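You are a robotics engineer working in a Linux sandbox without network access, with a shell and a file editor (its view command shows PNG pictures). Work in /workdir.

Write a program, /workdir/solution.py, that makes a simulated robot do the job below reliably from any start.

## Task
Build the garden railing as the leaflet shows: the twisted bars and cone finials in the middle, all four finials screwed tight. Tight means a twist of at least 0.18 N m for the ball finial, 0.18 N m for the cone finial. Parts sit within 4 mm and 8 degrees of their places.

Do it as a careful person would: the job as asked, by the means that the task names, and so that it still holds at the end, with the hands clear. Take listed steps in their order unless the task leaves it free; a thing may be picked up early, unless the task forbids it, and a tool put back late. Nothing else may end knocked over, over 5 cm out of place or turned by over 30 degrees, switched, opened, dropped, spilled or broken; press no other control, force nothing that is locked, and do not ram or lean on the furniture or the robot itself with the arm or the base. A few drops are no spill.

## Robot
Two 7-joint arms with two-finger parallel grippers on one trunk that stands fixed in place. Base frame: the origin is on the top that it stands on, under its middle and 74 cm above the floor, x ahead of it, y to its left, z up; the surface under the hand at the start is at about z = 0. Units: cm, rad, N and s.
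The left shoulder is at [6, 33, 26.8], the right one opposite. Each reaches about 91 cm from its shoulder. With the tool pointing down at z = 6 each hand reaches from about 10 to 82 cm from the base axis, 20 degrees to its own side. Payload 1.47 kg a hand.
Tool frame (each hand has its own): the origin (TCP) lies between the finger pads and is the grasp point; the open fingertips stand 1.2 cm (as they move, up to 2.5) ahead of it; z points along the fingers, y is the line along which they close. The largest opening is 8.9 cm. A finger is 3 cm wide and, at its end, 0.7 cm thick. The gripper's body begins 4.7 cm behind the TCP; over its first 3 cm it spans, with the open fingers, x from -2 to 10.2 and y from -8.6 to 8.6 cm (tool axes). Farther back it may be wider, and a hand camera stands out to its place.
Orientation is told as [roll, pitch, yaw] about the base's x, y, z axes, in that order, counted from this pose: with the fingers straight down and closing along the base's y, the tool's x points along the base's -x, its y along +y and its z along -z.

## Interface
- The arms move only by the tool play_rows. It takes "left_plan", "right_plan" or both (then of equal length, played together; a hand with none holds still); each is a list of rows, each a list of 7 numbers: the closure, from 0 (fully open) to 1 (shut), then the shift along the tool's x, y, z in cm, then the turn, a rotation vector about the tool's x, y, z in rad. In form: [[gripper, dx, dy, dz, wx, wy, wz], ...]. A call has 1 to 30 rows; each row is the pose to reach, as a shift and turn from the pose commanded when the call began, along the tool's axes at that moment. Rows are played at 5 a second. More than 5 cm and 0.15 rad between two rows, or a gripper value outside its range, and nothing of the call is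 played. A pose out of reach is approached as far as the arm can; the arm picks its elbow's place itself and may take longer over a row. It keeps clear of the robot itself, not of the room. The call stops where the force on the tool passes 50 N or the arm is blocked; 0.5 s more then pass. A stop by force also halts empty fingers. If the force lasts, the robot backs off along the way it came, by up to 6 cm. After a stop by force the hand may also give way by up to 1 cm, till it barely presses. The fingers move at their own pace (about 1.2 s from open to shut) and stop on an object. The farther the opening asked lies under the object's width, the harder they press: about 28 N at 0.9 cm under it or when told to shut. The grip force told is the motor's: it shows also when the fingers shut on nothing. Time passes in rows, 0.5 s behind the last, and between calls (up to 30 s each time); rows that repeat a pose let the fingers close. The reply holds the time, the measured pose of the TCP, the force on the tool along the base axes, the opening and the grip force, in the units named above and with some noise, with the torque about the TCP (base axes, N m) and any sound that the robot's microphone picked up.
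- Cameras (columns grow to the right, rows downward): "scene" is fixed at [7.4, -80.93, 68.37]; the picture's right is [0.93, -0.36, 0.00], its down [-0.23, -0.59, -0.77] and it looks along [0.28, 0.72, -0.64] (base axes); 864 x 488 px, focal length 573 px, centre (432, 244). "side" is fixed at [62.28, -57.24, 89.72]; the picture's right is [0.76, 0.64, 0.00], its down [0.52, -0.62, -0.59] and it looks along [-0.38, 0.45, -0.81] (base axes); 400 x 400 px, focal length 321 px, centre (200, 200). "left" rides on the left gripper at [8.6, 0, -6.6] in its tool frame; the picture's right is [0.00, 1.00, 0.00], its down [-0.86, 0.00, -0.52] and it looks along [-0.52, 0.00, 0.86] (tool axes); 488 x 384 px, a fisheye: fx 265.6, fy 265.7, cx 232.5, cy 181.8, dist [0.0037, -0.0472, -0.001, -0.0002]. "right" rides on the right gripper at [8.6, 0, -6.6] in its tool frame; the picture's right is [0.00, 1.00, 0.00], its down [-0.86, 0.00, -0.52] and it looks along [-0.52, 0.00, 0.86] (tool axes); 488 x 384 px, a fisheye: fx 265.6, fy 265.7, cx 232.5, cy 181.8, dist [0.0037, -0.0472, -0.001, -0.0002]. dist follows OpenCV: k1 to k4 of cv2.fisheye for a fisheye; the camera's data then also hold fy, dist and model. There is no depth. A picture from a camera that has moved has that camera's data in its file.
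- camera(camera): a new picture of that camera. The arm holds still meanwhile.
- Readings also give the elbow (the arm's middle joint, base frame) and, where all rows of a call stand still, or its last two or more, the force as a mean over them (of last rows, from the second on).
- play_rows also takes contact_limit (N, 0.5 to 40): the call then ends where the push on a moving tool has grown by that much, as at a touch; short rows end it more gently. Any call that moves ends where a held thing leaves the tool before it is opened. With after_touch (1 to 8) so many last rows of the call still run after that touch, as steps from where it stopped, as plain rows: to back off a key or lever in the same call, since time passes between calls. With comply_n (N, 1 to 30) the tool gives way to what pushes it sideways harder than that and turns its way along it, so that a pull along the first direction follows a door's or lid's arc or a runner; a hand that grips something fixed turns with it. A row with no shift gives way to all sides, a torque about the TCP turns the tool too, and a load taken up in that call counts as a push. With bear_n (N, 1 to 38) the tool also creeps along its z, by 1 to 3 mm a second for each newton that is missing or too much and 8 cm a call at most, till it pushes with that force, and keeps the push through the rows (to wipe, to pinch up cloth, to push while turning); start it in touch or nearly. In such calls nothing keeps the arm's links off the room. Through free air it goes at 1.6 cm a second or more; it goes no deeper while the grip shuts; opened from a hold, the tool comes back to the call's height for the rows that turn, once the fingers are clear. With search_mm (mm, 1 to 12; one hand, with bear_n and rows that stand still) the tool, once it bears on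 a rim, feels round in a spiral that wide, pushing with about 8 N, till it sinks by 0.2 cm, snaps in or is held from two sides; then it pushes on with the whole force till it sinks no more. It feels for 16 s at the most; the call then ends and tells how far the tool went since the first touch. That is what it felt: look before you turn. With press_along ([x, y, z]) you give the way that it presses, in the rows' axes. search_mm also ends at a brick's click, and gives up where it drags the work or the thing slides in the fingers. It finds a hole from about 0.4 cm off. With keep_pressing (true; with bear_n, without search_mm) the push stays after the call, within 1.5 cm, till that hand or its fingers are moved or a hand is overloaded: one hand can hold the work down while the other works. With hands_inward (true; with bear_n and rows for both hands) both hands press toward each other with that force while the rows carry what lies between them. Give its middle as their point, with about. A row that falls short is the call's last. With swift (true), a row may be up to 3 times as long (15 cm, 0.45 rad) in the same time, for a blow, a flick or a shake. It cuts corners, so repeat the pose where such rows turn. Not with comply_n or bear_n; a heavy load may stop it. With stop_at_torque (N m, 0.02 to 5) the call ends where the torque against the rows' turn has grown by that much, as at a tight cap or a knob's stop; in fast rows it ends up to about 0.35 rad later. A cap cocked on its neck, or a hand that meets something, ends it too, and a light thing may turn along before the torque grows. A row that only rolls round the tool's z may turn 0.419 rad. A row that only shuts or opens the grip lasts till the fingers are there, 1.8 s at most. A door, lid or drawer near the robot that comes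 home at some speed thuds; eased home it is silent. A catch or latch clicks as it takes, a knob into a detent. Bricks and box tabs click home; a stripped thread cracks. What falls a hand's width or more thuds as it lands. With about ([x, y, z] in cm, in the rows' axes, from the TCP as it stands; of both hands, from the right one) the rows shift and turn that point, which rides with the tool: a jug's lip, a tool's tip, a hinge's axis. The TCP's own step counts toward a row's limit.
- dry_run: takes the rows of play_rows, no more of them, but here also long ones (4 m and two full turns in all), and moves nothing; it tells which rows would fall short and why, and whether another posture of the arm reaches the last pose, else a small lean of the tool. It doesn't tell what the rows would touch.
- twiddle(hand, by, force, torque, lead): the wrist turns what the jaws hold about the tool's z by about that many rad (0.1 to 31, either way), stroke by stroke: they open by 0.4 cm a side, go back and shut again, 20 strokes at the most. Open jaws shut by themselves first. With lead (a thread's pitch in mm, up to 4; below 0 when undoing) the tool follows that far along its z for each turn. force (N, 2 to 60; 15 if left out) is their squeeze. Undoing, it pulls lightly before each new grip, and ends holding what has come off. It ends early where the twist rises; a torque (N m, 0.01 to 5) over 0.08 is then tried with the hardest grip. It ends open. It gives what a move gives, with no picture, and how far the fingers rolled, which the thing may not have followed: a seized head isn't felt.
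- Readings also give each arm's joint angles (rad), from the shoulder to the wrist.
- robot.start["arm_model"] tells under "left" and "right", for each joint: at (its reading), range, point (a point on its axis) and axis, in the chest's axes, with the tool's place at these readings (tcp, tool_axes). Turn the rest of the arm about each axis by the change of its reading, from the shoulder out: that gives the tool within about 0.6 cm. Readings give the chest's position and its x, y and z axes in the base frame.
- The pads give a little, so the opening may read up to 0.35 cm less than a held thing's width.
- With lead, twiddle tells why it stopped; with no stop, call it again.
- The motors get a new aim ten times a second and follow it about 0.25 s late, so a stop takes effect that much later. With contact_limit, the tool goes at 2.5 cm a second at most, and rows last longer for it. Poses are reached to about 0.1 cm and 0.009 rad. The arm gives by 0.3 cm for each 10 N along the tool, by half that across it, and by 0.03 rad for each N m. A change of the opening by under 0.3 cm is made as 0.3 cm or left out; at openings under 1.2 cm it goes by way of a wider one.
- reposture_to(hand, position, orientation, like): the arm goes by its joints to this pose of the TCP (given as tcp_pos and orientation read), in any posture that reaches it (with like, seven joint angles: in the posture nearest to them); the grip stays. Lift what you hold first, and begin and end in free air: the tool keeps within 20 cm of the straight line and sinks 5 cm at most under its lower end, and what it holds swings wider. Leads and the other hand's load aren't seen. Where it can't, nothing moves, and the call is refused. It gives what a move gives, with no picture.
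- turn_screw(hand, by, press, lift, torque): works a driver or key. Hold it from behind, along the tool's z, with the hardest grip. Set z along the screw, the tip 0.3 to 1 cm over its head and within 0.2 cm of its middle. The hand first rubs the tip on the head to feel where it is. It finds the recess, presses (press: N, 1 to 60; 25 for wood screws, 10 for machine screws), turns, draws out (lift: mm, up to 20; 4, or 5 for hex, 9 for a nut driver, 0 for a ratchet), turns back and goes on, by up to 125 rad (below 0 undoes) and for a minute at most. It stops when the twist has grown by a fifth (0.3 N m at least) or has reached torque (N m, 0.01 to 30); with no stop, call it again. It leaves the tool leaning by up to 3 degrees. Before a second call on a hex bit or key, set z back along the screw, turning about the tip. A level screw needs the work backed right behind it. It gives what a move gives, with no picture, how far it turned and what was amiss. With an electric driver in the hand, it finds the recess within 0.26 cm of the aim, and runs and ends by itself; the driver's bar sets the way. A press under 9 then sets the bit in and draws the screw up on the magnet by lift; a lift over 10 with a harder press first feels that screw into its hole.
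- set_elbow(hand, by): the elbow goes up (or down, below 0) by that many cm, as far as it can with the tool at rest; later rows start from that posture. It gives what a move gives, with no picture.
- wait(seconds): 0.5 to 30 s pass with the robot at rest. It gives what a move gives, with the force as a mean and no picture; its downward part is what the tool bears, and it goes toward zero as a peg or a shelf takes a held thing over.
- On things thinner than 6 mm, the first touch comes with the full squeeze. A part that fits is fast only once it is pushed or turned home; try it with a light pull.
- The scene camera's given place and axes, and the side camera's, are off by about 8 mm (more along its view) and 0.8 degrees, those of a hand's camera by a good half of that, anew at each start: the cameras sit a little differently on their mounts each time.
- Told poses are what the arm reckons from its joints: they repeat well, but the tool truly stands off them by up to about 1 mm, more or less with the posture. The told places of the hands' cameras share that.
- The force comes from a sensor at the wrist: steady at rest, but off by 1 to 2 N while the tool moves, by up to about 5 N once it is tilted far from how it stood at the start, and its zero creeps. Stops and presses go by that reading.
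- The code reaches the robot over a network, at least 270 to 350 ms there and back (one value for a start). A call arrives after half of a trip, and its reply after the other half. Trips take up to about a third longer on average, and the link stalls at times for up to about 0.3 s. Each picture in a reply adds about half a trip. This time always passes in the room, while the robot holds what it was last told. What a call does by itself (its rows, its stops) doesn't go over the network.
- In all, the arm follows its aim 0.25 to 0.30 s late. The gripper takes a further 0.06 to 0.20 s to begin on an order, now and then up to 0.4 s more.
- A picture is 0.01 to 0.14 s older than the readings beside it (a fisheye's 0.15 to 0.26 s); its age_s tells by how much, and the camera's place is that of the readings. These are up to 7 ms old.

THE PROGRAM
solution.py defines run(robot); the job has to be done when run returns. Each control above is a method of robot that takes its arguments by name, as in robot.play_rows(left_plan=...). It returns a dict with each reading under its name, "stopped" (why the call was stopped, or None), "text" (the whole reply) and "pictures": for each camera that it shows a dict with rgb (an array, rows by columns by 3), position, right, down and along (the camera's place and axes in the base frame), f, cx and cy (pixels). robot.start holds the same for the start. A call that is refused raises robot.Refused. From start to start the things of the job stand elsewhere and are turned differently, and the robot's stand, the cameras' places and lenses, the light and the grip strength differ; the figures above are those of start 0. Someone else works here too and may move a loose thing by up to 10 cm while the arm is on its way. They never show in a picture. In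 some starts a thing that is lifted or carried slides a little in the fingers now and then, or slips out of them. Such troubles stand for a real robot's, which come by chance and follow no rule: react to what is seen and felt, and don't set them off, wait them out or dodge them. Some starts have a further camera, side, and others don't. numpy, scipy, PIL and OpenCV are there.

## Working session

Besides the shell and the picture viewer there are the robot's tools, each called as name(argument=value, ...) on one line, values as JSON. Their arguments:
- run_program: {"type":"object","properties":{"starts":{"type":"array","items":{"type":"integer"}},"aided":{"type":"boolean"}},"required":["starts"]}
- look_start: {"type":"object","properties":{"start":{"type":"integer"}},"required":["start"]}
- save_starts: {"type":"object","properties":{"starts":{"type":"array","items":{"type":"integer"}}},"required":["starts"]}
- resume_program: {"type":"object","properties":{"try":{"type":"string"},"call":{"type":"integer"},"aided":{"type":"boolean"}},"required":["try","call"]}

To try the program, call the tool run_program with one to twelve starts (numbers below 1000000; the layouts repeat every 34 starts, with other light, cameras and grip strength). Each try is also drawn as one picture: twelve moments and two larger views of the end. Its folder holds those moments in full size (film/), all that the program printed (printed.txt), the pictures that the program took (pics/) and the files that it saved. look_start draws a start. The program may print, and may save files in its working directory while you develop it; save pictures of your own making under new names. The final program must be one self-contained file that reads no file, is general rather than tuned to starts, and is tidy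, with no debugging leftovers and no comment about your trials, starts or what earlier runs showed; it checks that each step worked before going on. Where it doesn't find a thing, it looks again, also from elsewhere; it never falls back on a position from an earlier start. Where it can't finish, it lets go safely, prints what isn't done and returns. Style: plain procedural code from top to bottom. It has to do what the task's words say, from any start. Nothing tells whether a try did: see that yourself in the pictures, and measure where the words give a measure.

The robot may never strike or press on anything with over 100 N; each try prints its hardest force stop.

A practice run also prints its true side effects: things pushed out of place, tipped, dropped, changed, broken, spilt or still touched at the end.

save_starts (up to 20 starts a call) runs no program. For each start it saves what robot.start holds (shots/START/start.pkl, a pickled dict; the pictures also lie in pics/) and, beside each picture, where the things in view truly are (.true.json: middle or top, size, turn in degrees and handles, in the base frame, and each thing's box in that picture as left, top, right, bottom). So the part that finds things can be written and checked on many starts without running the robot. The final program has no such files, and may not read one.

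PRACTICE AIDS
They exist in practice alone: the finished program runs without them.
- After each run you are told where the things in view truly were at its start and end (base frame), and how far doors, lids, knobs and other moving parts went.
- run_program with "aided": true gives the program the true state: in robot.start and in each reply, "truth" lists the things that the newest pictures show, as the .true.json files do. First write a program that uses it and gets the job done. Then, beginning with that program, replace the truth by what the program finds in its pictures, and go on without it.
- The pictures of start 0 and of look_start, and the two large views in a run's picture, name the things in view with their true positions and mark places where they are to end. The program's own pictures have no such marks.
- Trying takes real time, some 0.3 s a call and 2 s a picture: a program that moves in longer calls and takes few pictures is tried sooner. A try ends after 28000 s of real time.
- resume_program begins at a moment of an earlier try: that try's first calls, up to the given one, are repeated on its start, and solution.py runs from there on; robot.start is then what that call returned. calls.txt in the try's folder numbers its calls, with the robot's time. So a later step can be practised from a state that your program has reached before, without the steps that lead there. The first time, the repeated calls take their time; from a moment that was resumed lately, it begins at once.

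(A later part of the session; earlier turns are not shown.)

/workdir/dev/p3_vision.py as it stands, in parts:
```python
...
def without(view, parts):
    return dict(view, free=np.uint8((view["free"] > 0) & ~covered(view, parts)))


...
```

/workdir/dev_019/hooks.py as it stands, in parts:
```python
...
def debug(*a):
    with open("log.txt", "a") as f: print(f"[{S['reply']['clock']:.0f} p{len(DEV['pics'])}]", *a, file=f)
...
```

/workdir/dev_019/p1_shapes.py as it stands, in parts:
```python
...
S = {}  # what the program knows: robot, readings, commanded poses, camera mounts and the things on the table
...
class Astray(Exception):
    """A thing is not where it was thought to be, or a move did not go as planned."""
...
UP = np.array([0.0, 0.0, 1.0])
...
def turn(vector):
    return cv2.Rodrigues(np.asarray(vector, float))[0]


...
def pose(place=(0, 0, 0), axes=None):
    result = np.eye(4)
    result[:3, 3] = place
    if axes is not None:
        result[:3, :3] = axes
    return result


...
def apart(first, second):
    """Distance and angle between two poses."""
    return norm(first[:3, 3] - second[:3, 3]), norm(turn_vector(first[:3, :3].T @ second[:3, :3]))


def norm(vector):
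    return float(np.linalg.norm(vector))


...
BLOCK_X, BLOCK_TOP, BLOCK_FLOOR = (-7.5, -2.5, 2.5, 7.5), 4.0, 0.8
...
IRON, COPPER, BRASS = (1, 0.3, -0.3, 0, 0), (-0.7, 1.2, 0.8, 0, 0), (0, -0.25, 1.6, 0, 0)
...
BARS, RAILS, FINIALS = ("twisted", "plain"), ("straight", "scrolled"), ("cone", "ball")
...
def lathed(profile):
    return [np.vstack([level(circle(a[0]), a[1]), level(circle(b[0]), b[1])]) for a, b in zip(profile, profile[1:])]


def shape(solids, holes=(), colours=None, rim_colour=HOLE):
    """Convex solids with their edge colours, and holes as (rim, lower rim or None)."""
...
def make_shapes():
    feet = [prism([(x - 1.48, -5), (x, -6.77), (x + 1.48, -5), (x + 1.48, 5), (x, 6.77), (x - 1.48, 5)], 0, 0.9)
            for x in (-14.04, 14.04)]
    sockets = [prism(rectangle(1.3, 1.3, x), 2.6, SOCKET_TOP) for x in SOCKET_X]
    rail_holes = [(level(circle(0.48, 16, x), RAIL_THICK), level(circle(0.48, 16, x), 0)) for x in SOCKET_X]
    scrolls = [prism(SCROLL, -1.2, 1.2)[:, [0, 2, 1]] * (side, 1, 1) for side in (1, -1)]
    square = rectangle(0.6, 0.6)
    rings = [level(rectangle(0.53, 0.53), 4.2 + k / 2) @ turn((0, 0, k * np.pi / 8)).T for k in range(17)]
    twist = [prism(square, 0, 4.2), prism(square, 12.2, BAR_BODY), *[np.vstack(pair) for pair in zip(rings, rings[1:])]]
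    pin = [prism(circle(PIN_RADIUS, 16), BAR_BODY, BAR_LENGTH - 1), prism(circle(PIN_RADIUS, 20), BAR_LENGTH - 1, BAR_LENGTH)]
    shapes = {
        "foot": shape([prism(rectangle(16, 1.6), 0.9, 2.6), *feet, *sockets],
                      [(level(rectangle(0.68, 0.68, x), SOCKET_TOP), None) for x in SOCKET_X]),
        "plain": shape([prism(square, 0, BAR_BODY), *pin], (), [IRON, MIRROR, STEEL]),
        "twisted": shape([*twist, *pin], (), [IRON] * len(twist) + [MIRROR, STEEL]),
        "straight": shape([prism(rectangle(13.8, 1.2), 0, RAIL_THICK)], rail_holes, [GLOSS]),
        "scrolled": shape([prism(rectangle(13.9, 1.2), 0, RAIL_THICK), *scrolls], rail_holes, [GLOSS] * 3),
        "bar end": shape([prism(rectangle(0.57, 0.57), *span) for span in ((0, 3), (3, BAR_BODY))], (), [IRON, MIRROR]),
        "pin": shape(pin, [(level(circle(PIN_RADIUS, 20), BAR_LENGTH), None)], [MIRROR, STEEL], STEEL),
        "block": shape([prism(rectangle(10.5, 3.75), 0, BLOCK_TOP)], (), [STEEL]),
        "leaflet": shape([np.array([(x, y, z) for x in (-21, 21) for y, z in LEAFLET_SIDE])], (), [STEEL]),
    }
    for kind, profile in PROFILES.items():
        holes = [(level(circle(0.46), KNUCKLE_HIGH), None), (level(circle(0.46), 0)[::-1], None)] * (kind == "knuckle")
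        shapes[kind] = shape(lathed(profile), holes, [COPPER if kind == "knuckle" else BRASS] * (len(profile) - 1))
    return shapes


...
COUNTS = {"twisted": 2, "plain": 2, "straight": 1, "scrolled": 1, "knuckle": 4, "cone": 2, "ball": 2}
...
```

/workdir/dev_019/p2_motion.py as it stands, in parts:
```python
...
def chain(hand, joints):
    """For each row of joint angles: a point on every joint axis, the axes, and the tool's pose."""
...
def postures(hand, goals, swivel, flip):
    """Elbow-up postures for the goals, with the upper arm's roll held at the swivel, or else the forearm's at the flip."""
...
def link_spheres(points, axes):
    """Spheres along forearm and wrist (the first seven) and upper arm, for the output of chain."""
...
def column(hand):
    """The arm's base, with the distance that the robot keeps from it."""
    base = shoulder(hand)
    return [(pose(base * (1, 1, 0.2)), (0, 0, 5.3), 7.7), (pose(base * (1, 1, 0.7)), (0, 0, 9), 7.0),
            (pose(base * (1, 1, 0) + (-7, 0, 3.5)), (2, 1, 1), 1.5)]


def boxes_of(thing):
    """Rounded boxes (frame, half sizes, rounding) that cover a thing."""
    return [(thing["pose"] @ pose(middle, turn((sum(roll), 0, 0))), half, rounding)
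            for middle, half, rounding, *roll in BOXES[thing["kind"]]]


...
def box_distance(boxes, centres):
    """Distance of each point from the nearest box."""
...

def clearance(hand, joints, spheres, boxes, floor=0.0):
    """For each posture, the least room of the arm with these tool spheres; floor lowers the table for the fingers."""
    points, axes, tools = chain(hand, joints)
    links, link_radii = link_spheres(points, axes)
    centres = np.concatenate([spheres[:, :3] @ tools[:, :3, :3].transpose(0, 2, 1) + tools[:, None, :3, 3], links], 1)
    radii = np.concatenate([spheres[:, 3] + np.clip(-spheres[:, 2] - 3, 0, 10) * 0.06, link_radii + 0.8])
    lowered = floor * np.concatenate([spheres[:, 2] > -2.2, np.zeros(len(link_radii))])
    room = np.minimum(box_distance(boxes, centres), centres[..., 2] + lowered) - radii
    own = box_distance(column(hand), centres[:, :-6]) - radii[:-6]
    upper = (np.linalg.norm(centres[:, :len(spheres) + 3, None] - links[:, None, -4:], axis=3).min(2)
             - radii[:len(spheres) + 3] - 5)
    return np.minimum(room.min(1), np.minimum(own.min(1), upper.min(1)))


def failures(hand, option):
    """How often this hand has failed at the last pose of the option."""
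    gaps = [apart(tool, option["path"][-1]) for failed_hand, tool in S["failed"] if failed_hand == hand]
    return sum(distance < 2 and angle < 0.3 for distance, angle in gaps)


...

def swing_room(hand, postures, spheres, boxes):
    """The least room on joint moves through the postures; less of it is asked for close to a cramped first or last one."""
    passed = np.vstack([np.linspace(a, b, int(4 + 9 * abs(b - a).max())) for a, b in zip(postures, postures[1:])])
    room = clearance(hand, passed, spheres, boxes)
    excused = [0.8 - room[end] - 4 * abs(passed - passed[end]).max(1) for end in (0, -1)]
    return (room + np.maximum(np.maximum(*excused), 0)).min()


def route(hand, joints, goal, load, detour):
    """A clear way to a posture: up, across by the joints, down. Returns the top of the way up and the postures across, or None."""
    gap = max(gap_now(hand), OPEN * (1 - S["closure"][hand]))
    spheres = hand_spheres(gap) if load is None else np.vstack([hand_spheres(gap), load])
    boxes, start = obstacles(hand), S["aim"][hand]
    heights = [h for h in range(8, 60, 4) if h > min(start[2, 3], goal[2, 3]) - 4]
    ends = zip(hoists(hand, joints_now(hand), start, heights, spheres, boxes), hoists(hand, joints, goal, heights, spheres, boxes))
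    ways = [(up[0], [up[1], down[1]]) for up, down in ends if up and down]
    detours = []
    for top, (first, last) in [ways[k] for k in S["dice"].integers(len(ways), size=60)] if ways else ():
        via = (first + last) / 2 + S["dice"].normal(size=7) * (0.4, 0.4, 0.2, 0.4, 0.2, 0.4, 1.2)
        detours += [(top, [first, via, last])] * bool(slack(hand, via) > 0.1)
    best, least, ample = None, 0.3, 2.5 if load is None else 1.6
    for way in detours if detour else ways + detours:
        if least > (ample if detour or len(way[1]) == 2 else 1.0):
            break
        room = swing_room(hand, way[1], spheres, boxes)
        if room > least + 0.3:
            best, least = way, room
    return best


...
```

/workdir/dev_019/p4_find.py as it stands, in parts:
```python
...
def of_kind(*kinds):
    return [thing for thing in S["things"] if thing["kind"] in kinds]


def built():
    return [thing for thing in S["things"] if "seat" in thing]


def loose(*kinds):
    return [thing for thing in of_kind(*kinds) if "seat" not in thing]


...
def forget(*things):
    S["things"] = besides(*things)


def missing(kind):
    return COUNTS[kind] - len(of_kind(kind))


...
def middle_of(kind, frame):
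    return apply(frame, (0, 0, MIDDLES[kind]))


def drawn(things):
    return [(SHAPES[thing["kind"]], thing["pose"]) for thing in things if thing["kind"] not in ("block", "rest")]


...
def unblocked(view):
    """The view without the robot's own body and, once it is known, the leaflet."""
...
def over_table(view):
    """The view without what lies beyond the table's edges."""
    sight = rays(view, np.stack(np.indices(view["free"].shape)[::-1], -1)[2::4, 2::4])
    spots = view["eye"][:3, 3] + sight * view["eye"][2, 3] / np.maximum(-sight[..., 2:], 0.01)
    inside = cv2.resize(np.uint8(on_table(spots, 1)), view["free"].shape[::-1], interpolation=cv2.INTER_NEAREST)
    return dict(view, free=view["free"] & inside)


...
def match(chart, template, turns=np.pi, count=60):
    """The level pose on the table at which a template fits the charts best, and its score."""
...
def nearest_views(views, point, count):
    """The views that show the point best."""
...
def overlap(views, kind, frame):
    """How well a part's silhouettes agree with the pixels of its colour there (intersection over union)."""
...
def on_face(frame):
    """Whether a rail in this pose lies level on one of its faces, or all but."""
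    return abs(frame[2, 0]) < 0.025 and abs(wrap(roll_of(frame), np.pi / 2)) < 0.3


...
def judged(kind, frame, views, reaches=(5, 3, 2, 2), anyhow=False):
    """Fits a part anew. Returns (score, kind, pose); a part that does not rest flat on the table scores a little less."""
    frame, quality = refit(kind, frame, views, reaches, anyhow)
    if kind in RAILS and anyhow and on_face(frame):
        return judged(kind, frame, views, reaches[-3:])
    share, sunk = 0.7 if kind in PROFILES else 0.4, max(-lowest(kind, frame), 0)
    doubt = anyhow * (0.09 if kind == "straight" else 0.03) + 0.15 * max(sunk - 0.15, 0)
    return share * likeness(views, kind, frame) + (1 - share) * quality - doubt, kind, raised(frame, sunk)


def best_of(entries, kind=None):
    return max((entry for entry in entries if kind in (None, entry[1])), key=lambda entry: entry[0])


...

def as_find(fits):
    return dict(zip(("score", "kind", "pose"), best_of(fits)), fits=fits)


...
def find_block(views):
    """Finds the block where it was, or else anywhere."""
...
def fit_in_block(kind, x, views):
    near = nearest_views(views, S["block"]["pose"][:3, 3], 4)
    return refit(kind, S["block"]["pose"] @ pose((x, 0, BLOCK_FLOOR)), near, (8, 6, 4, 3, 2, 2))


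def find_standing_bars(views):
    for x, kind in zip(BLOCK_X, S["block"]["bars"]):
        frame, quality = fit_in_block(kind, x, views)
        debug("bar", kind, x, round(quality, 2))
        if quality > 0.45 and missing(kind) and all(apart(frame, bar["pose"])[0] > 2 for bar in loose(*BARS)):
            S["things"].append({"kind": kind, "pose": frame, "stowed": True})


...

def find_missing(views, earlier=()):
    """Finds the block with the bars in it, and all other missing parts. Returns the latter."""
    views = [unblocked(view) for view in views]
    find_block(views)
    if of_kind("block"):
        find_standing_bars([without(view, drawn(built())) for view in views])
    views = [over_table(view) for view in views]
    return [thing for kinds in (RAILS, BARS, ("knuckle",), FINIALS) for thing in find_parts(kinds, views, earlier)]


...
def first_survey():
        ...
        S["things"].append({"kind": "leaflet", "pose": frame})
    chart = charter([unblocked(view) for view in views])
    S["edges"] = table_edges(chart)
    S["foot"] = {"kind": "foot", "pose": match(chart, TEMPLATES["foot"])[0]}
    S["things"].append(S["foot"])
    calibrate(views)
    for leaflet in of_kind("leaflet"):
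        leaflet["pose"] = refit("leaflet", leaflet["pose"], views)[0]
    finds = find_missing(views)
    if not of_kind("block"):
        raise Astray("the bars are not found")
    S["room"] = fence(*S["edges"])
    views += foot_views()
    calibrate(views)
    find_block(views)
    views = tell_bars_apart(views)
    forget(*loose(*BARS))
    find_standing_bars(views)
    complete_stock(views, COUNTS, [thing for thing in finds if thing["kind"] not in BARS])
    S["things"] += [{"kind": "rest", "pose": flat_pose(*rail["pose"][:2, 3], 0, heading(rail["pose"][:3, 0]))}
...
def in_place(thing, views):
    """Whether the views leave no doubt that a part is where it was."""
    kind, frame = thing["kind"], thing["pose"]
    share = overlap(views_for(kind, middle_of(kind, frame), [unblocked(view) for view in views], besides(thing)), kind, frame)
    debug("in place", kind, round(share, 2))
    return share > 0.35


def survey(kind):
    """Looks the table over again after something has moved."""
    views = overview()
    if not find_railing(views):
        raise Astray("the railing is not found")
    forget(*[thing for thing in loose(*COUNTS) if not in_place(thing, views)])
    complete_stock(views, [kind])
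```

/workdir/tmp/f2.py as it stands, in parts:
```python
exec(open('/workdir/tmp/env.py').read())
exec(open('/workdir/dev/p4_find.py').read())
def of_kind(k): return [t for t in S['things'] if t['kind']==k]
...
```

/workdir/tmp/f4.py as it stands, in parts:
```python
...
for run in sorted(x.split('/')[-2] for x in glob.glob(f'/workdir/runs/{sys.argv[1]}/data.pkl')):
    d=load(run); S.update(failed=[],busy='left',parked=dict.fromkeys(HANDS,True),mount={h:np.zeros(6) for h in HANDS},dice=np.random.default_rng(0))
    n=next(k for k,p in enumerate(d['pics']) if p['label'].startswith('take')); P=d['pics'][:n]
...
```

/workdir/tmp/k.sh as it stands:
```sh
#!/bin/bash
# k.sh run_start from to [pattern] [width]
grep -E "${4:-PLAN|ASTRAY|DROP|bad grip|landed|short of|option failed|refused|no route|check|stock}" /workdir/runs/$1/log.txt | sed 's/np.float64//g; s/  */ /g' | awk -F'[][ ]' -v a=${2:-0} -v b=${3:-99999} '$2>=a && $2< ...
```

```bash
cd /workdir; python3 - <<'E'
import glob,re,numpy as np
Q={}
for f in sorted(glob.glob('runs/01[89]_*/log.txt')):
    best={}
    for l in open(f):
        m=re.match(r'\[(\d+) p(\d+)\] held (\w+) (\S+) (\S+) \[(.*)\] (\S+)',l)
        if m and m.group(3) in('plain','twisted','straight','scrolled'):
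            key=(m.group(3),m.group(2)); q=float(m.group(7)); x=[float(v) for v in m.group(6).split()]
            if key not in best or q>best[key][0]: best[key]=(q,x[4]+float(m.group(5)),f[5:17])
    for (k,_),v in best.items(): Q.setdefault(k,[]).append(v)
for k,v in Q.items():
    q=np.array([e[0] for e in v]); print(k,len(v),np.percentile(q,[0,2,5,10,25,50]).round(2)); print('  low',[(e[0],round(e[1],2),e[2][9:]) for e in sorted(v)[:12]]); print('  swing',np.percentile([e[1] for e in v],[0,5,25,50,75,95,100]).round(3))
E
tmp/k.sh 019_start1043 0 9999 "PLAN|ASTRAY|DROP|bad grip|landed|short of|option failed|no route|found|TRUE|dragged" 150 | sed -n '/DROP/,$p' | head -70
```

```text
twisted 78 [0.43 0.64 0.82 0.86 0.88 0.92]
  low [(0.43, -0.09, '242'), (0.45, 0.03, '242'), (0.81, -0.0, '104'), (0.81, 0.0, '104'), (0.82, -0.04, '104'), (0.85, -0.01, '224'), (0.85, -0.0, '216'), (0.85, 0.01, '223'), (0.86, -0.07, '225'), (0.86, -0.02, '240'), (0.86, -0.01, '216'), (0.86, 0.0, '218')]
  swing [-0.091 -0.03  -0.013 -0.004  0.     0.007  0.036]
plain 71 [0.66 0.73 0.75 0.81 0.84 0.89]
  low [(0.66, 0.0, '216'), (0.72, -0.03, '216'), (0.74, -0.0, '239'), (0.74, 0.0, '104'), (0.76, 0.0, '221'), (0.8, 0.0, '241'), (0.81, -0.02, '104'), (0.81, -0.01, '241'), (0.82, -0.01, '220'), (0.82, -0.0, '220'), (0.82, 0.0, '104'), (0.82, 0.0, '104')]
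  swing [-0.028 -0.024 -0.016 -0.003  0.     0.003  0.022]
straight 14 [0.45 0.46 0.46 0.47 0.52 0.86]
  low [(0.45, -0.01, '247'), (0.47, -0.01, '246'), (0.47, -0.0, '218'), (0.52, 0.0, '223'), (0.53, -0.01, '239'), (0.56, -0.0, '241'), (0.84, 0.01, '241'), (0.87, -0.01, '220'), (0.88, -0.0, '221'), (0.88, 0.0, '245'), (0.89, 0.01, '249'), (0.93, -0.0, '240')]
  swing [-0.012 -0.011 -0.008 -0.002  0.002  0.005  0.006]
scrolled 12 [0.47 0.48 0.5  0.53 0.55 0.85]
  low [(0.47, -0.0, '249'), (0.53, -0.01, '249'), (0.53, -0.01, '249'), (0.56, -0.02, '239'), (0.79, 0.01, '241'), (0.8, 0.0, '221'), (0.9, -0.01, '240'), (0.9, 0.01, '240'), (0.91, 0.0, '245'), (0.92, 0.01, '240'), (0.92, 0.02, '246'), (0.94, -0.0, '247')]
  swing [-0.017 -0.015 -0.008 -0.002  0.006  0.015  0.016]
[226 p30] DROP twisted
[233 p30] ASTRAY the twisted bar has left the fingers
[272 p38] found twisted 0.75 [ 34.899 -21.096 0.75 ] 1.57
[272 p38] TRUE twisted bar [31.0, -21.5, 0.7] [0.0, 1.5] 94.0 90
[286 p40] found twisted 0.64 [ 32.458 -21.426 1.054] 1.57
[286 p40] TRUE twisted bar [31.0, -21.5, 0.7] [0.0, 1.5] 94.0 90
[286 p40] PLAN twisted -4.0 right 7.1 0 [39.81 7.731 0.8 ] 0.0
[308 p41] TRUE twisted bar [39.9, 7.7, 10.3] [0.8, 19.8] -118.0 0
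[361 p45] TRUE twisted bar [31.0, -21.5, 0.7] [0.0, 1.5] 94.0 90
[396 p46] TRUE twisted bar [31.0, -21.5, 0.7] [0.0, 1.5] 94.0 90
[396 p46] PLAN twisted 4.0 right -2.5 4.7 stop rough [ 40.434 -20.799 1.064] 1.57
[410 p48] TRUE twisted bar [31.0, -21.5, 0.7] [0.0, 1.5] 94.0 90
[414 p48] bad grip [32.49, -21.96, 3.57] [-0.297, 0.0, -3.065] F [-0.6, -1.2, -0.2] gap 2.72
[418 p48] ASTRAY the twisted bar cannot be gripped as planned
[453 p56] found twisted 0.83 [ 34.923 -20.829 1.689] 1.58
[453 p56] TRUE twisted bar [31.0, -21.5, 0.7] [0.0, 1.5] 94.0 90
[471 p58] PLAN twisted 4.0 left 6.9 0 [44.452 16.377 0.801] 0.03
[484 p59] TRUE twisted bar [35.6, -17.7, 10.7] [1.2, 20.2] -95.0 0
[490 p59] bad grip [44.62, 17.05, 15.52] [0.014, -0.037, -2.063] F [-0.7, -0.8, 0.3] gap 0.0
[494 p59] ASTRAY the twisted bar cannot be gripped as planned
[528 p67] found twisted 0.73 [ 34.849 -21.133 0.75 ] 1.57
[528 p67] TRUE twisted bar [31.0, -21.5, 0.7] [0.0, 1.5] 94.0 90
[547 p69] found twisted 0.71 [ 32.532 -21.451 1.107] 1.59
[547 p69] TRUE twisted bar [31.0, -21.5, 0.7] [0.0, 1.5] 94.0 90
[547 p69] PLAN twisted 4.0 right -2.3 4.5 stop rough [ 40.508 -20.84 1.224] 1.59
[569 p71] TRUE twisted bar [31.0, -21.5, 0.7] [0.0, 1.5] 94.0 90
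[573 p71] bad grip [32.73, -22.13, 3.52] [0.3, -0.012, 0.075] F [-0.5, 0.0, 0.3] gap 2.76
[577 p71] ASTRAY the twisted bar cannot be gripped as planned
[614 p79] found twisted 0.81 [ 34.997 -20.831 1.699] 1.58
[614 p79] TRUE twisted bar [31.0, -21.5, 0.7] [0.0, 1.5] 94.0 90
[632 p81] found twisted 0.74 [ 32.451 -21.444 0.75 ] 1.57
[632 p81] TRUE twisted bar [31.0, -21.5, 0.7] [0.0, 1.5] 94.0 90
[632 p81] PLAN twisted 4.0 left -1.9 4.5 stop rough [ 40.426 -20.811 0.75 ] 1.57
[651 p83] TRUE twisted bar [31.0, -21.5, 0.7] [0.0, 1.5] 94.0 90
[655 p83] bad grip [32.5, -21.95, 3.48] [-0.301, -0.002, -3.06] F [-0.8, -0.7, 1.0] gap 2.68
[660 p83] ASTRAY the twisted bar cannot be gripped as planned
[698 p91] found twisted 0.76 [ 34.878 -21.112 0.75 ] 1.57
[698 p91] TRUE twisted bar [31.0, -21.5, 0.7] [0.0, 1.5] 94.0 90
[716 p93] found twisted 0.68 [ 32.57 -21.455 1.064] 1.58
[716 p93] TRUE twisted bar [31.0, -21.5, 0.7] [0.0, 1.5] 94.0 90
[716 p93] PLAN twisted 4.0 left -2.4 4.5 stop rough [ 40.546 -20.844 1.161] 1.58
[747 p95] TRUE twisted bar [31.0, -21.5, 0.7] [0.0, 1.5] 94.0 90
[751 p95] bad grip [32.45, -21.97, 3.47] [0.3, -0.012, 0.079] F [-0.8, -0.5, 1.3] gap 2.68
[755 p95] ASTRAY the twisted bar cannot be gripped as planned
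[788 p103] found twisted 0.79 [ 34.799 -20.949 1.506] 1.56
[788 p103] TRUE twisted bar [31.0, -21.5, 0.7] [0.0, 1.5] 94.0 90
[807 p105] found twisted 0.71 [ 32.535 -21.426 1.104] 1.59
[807 p105] TRUE twisted bar [31.0, -21.5, 0.7] [0.0, 1.5] 94.0 90
[807 p105] PLAN twisted 4.0 right -2.1 4.9 stop rough [ 40.511 -20.835 1.263] 1.59
[829 p107] TRUE twisted bar [31.0, -21.5, 0.7] [0.0, 1.5] 94.0 90
[849 p107] landed 0.54 [24.07, -69.42, 3.24] [0.295, -0.002, 0.002] F [-0.7, 0.6, -2.0] gap 1.44
[860 p109] found twisted 0.69 [ 26.028 -68.6 1.152] 1.57
[860 p109] TRUE twisted bar [24.4, -68.6, 0.7] [-0.2, 1.6] -89.0 90
[860 p109] PLAN twisted 4.0 right 7.0 0 [ 34.027 -68.46 1.178] 1.57
[875 p111] TRUE twisted bar [24.4, -68.6, 0.7] [-0.2, 1.6] -89.0 90
[939 p115] TRUE twisted bar [35.6, -17.7, 10.7] [1.2, 20.2] -95.0 0
[1008 p117] TRUE twisted bar [35.6, -17.7, 10.7] [1.2, 20.2] -95.0 0
[1032 p118] TRUE twisted bar [27.6, -17.0, 10.7] [1.2, 20.2] -95.0 0
[1032 p118] PLAN plain -12.0 right 7.0 0 [42.134 12.038 0.8 ] 0.01
[1042 p119] TRUE plain bar [42.2, 12.1, 10.3] [0.8, 19.8] -118.0 0
[1096 p123] TRUE plain bar [43.5, -18.4, 14.4] [4.9, 24.0] 85.0 1
[1109 p124] TRUE plain bar [43.5, -18.5, 10.7] [1.2, 20.2] 85.0 0
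[1109 p124] PLAN plain 12.0 right 6.6 0 [37.481 3.322 0.8 ] 0.0
[1119 p125] TRUE plain bar [37.5, 3.3, 10.3] [0.8, 19.8] -118.0 0
[1128 p125] ASTRAY there is no way for the plain bar
[1143 p125] TRUE plain bar [37.7, 3.5, 13.9] [4.3, 23.4] 152.0 2
[1192 p133] PLAN plain 12.0 right 6.1 0 [37.506 3.297 0.8 ] 0.0
[1206 p134] TRUE plain bar [37.5, 3.4, 10.3] [0.8, 19.8] 152.0 0
[1263 p138] TRUE plain bar [19.5, -16.5, 14.5] [5.0, 24.0] -95.0 2
[1304 p139] TRUE plain bar [19.6, -16.3, 10.7] [1.2, 20.2] -95.0 0
```

```bash
cd /workdir; python3 - <<'E'
def sub(p, pairs):
    s=open(p).read()
    for a,b in pairs:
        assert s.count(a)==1,(p,a,s.count(a))
        s=s.replace(a,b)
    open(p,'w').write(s)
def between(p,a,b,new):
    s=open(p).read(); i=s.index(a); j=s.index(b,i); open(p,'w').write(s[:i]+new+s[j:])

sub('dev/p1_shapes.py',[("""        shapes[kind] = shape(lathed(profile), holes, [COPPER if kind == "knuckle" else BRASS] * (len(profile) - 1))
""","""        shapes[kind] = shape(lathed(profile), holes, [COPPER if kind == "knuckle" else BRASS] * (len(profile) - 1))
        shapes[kind]["swell"] = 1.0
""")])

between('dev/p2_motion.py','def swing_room','def route','''def swing_room(hand, postures, spheres, boxes):
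    """The least room on joint moves through the postures.

    Less of it is asked for close to a cramped first or last posture, and more of it by the light leaflet.
    """
    passed = np.vstack([np.linspace(a, b, int(4 + 9 * abs(b - a).max())) for a, b in zip(postures, postures[1:])])
    rooms = [clearance(hand, passed, spheres, boxes)]
    for leaflet in of_kind("leaflet"):
        centres, radii = arm_spheres(hand, passed, spheres)
        rooms.append(0.55 * ((box_distance(boxes_of(leaflet), centres) - radii).min(1) - 1))
    excuses = [[0.8 - room[end] - 4 * abs(passed - passed[end]).max(1) for end in (0, -1)] for room in rooms]
    return (np.array(rooms) + np.maximum(np.max(excuses, 1), 0)).min()


''')
between('dev/p2_motion.py','def clearance','def failures','''def arm_spheres(hand, joints, spheres):
    """For each posture the centres of these tool spheres and then of the links' spheres, and the radii of all."""
    points, axes, tools = chain(hand, joints)
    links, link_radii = link_spheres(points, axes)
    centres = np.concatenate([spheres[:, :3] @ tools[:, :3, :3].transpose(0, 2, 1) + tools[:, None, :3, 3], links], 1)
    return centres, np.concatenate([spheres[:, 3] + np.clip(-spheres[:, 2] - 3, 0, 10) * 0.06, link_radii + 0.8])


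def clearance(hand, joints, spheres, boxes, floor=0.0):
    """For each posture, the least room of the arm with these tool spheres; floor lowers the table for the fingers."""
    centres, radii = arm_spheres(hand, joints, spheres)
    lowered = floor * np.concatenate([spheres[:, 2] > -2.2, np.zeros(len(radii) - len(spheres))])
    room = np.minimum(box_distance(boxes, centres), centres[..., 2] + lowered) - radii
    own = box_distance(column(hand), centres[:, :-6]) - radii[:-6]
    upper = (np.linalg.norm(centres[:, :len(spheres) + 3, None] - centres[:, None, -4:], axis=3).min(2)
             - radii[:len(spheres) + 3] - 5)
    return np.minimum(room.min(1), np.minimum(own.min(1), upper.min(1)))


''')

p='dev/p4_find.py'
sub(p,[("""    if kind in RAILS and anyhow and on_face(frame):
        return judged(kind, frame, views, reaches[-3:])
""","""    if kind in RAILS and anyhow and on_face(frame):
        return judged(kind, frame, views, reaches[-3:])
    if kind in BARS and anyhow and abs(frame[2, 2]) < 0.04 and middle_of(kind, frame)[2] < 1.35:
        level_axes = turn(np.cross(frame[:3, 2], UP) * -frame[2, 2]) @ frame[:3, :3]
        return judged(kind, pose((*frame[:2, 3], 0.7), level_axes), views, reaches[-3:])
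"""),
("""def as_find(fits):
    return dict(zip(("score", "kind", "pose"), best_of(fits)), fits=fits)
""","""def doubted(kind, frame):
    \"\"\"How often a part at this place has not shown as expected from close by.\"\"\"
    return sum(norm(middle_of(kind, frame) - spot) < 1.0 for spot in S["doubts"])


def as_find(fits):
    score, kind, frame = best_of(fits)
    return {"score": score - 0.08 * doubted(kind, frame), "kind": kind, "pose": frame, "fits": fits}
"""),
("""    for x, kind in zip(BLOCK_X, S["block"]["bars"]):
        frame, quality = fit_in_block(kind, x, views)
        debug("bar", kind, x, round(quality, 2))
        if quality > 0.45 and missing(kind) and all(apart(frame, bar["pose"])[0] > 2 for bar in loose(*BARS)):
""","""    views = [without(view, drawn(built())) for view in views]
    for x, kind in zip(BLOCK_X, S["block"]["bars"]) if of_kind("block") else ():
        frame, quality = fit_in_block(kind, x, views)
        shows = quality > 0.45 + 0.08 * doubted(kind, frame) and overlap(nearest_views(views, frame[:3, 3], 4), kind, frame) > 0.2
        debug("bar", kind, x, round(quality, 2), round(overlap(nearest_views(views, frame[:3, 3], 4), kind, frame), 2))
        if shows and missing(kind) and all(apart(frame, bar["pose"])[0] > 2 for bar in loose(*BARS)):
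"""),
("""def find_missing(views, earlier=()):
    \"\"\"Finds the block with the bars in it, and all other missing parts. Returns the latter.\"\"\"
    views = [unblocked(view) for view in views]
    find_block(views)
    if of_kind("block"):
        find_standing_bars([without(view, drawn(built())) for view in views])
    views = [over_table(view) for view in views]
""","""def find_block_and_bars(views):
    views = [unblocked(view) for view in views]
    find_block(views)
    find_standing_bars(views)


def find_missing(views, earlier=()):
    \"\"\"Finds the missing parts that the views show, first where they were found earlier, and returns them.\"\"\"
    views = [over_table(unblocked(view)) for view in views]
"""),
("""    finds = find_missing(views)
    if not of_kind("block"):
        raise Astray("the bars are not found")
""","""    find_block_and_bars(views)
    if not of_kind("block"):
        raise Astray("the bars are not found")
    finds = find_missing(views)
"""),
("""    forget(*[thing for thing in loose(*COUNTS) if not in_place(thing, views)])
""","""    forget(*[thing for thing in loose(*COUNTS) if not in_place(thing, views)])
    find_block_and_bars(views)
"""),
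])
E
sed -i 's/S.update(failed=\[\],busy/S.update(doubts=[],failed=[],busy/' tmp/f4.py
python3 tmp/f4.py '019_start24[0-5]' v 2>&1 | grep -E "^019|bar |block|Error|Trace" | cut -c1-200
```

```text
019_start240 | scr e0.1,0.0 t0/0 ; str e0.1,-0.0 t0/0 | miss [] asked 10 min 0.68 27
    block 0.75
    bar twisted -7.5 0.69 0.26
    bar plain -2.5 0.7 0.32
    bar twisted 2.5 0.53 0.33
    bar plain 7.5 0.69 0.39
    block 0.7
    bar plain -7.5 0.79 0.52
    bar twisted -2.5 0.7 0.5
    bar plain 2.5 0.79 0.52
    bar twisted 7.5 0.77 0.47
019_start241 | str e0.1,0.0 t0/0 ; scr e0.0,0.0 t0/0 | miss [] asked 8 min 0.67 35
    block 0.69
    bar twisted -7.5 0.81 0.35
    bar plain -2.5 0.74 0.35
    bar twisted 2.5 0.64 0.37
    bar plain 7.5 0.68 0.43
    block 0.7
    bar plain -7.5 0.82 0.39
    bar twisted -2.5 0.78 0.41
    bar plain 2.5 0.69 0.39
    bar twisted 7.5 0.8 0.39
019_start242 | scr e0.1,0.1 t0/0 ; str e0.1,0.2 t0/0 | miss [] asked 9 min 0.72 27
    block 0.72
    bar twisted -7.5 0.62 0.33
    bar plain -2.5 0.65 0.26
    bar twisted 2.5 0.7 0.29
    bar plain 7.5 0.77 0.26
    block 0.71
    bar twisted -7.5 0.76 0.51
    bar plain -2.5 0.75 0.5
    bar twisted 2.5 0.8 0.47
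    bar plain 7.5 0.92 0.53
019_start245 | str e0.0,-0.0 t0/0 ; scr e0.0,-0.0 t0/0 | miss [] asked 11 min 0.75 26
    block 0.75
    bar twisted -7.5 0.62 0.29
    bar plain -2.5 0.72 0.36
    bar twisted 2.5 0.61 0.35
    bar plain 7.5 0.78 0.44
    block 0.75
    bar plain -7.5 0.9 0.5
    bar twisted -2.5 0.76 0.55
    bar plain 2.5 0.77 0.5
    bar twisted 7.5 0.77 0.59
```

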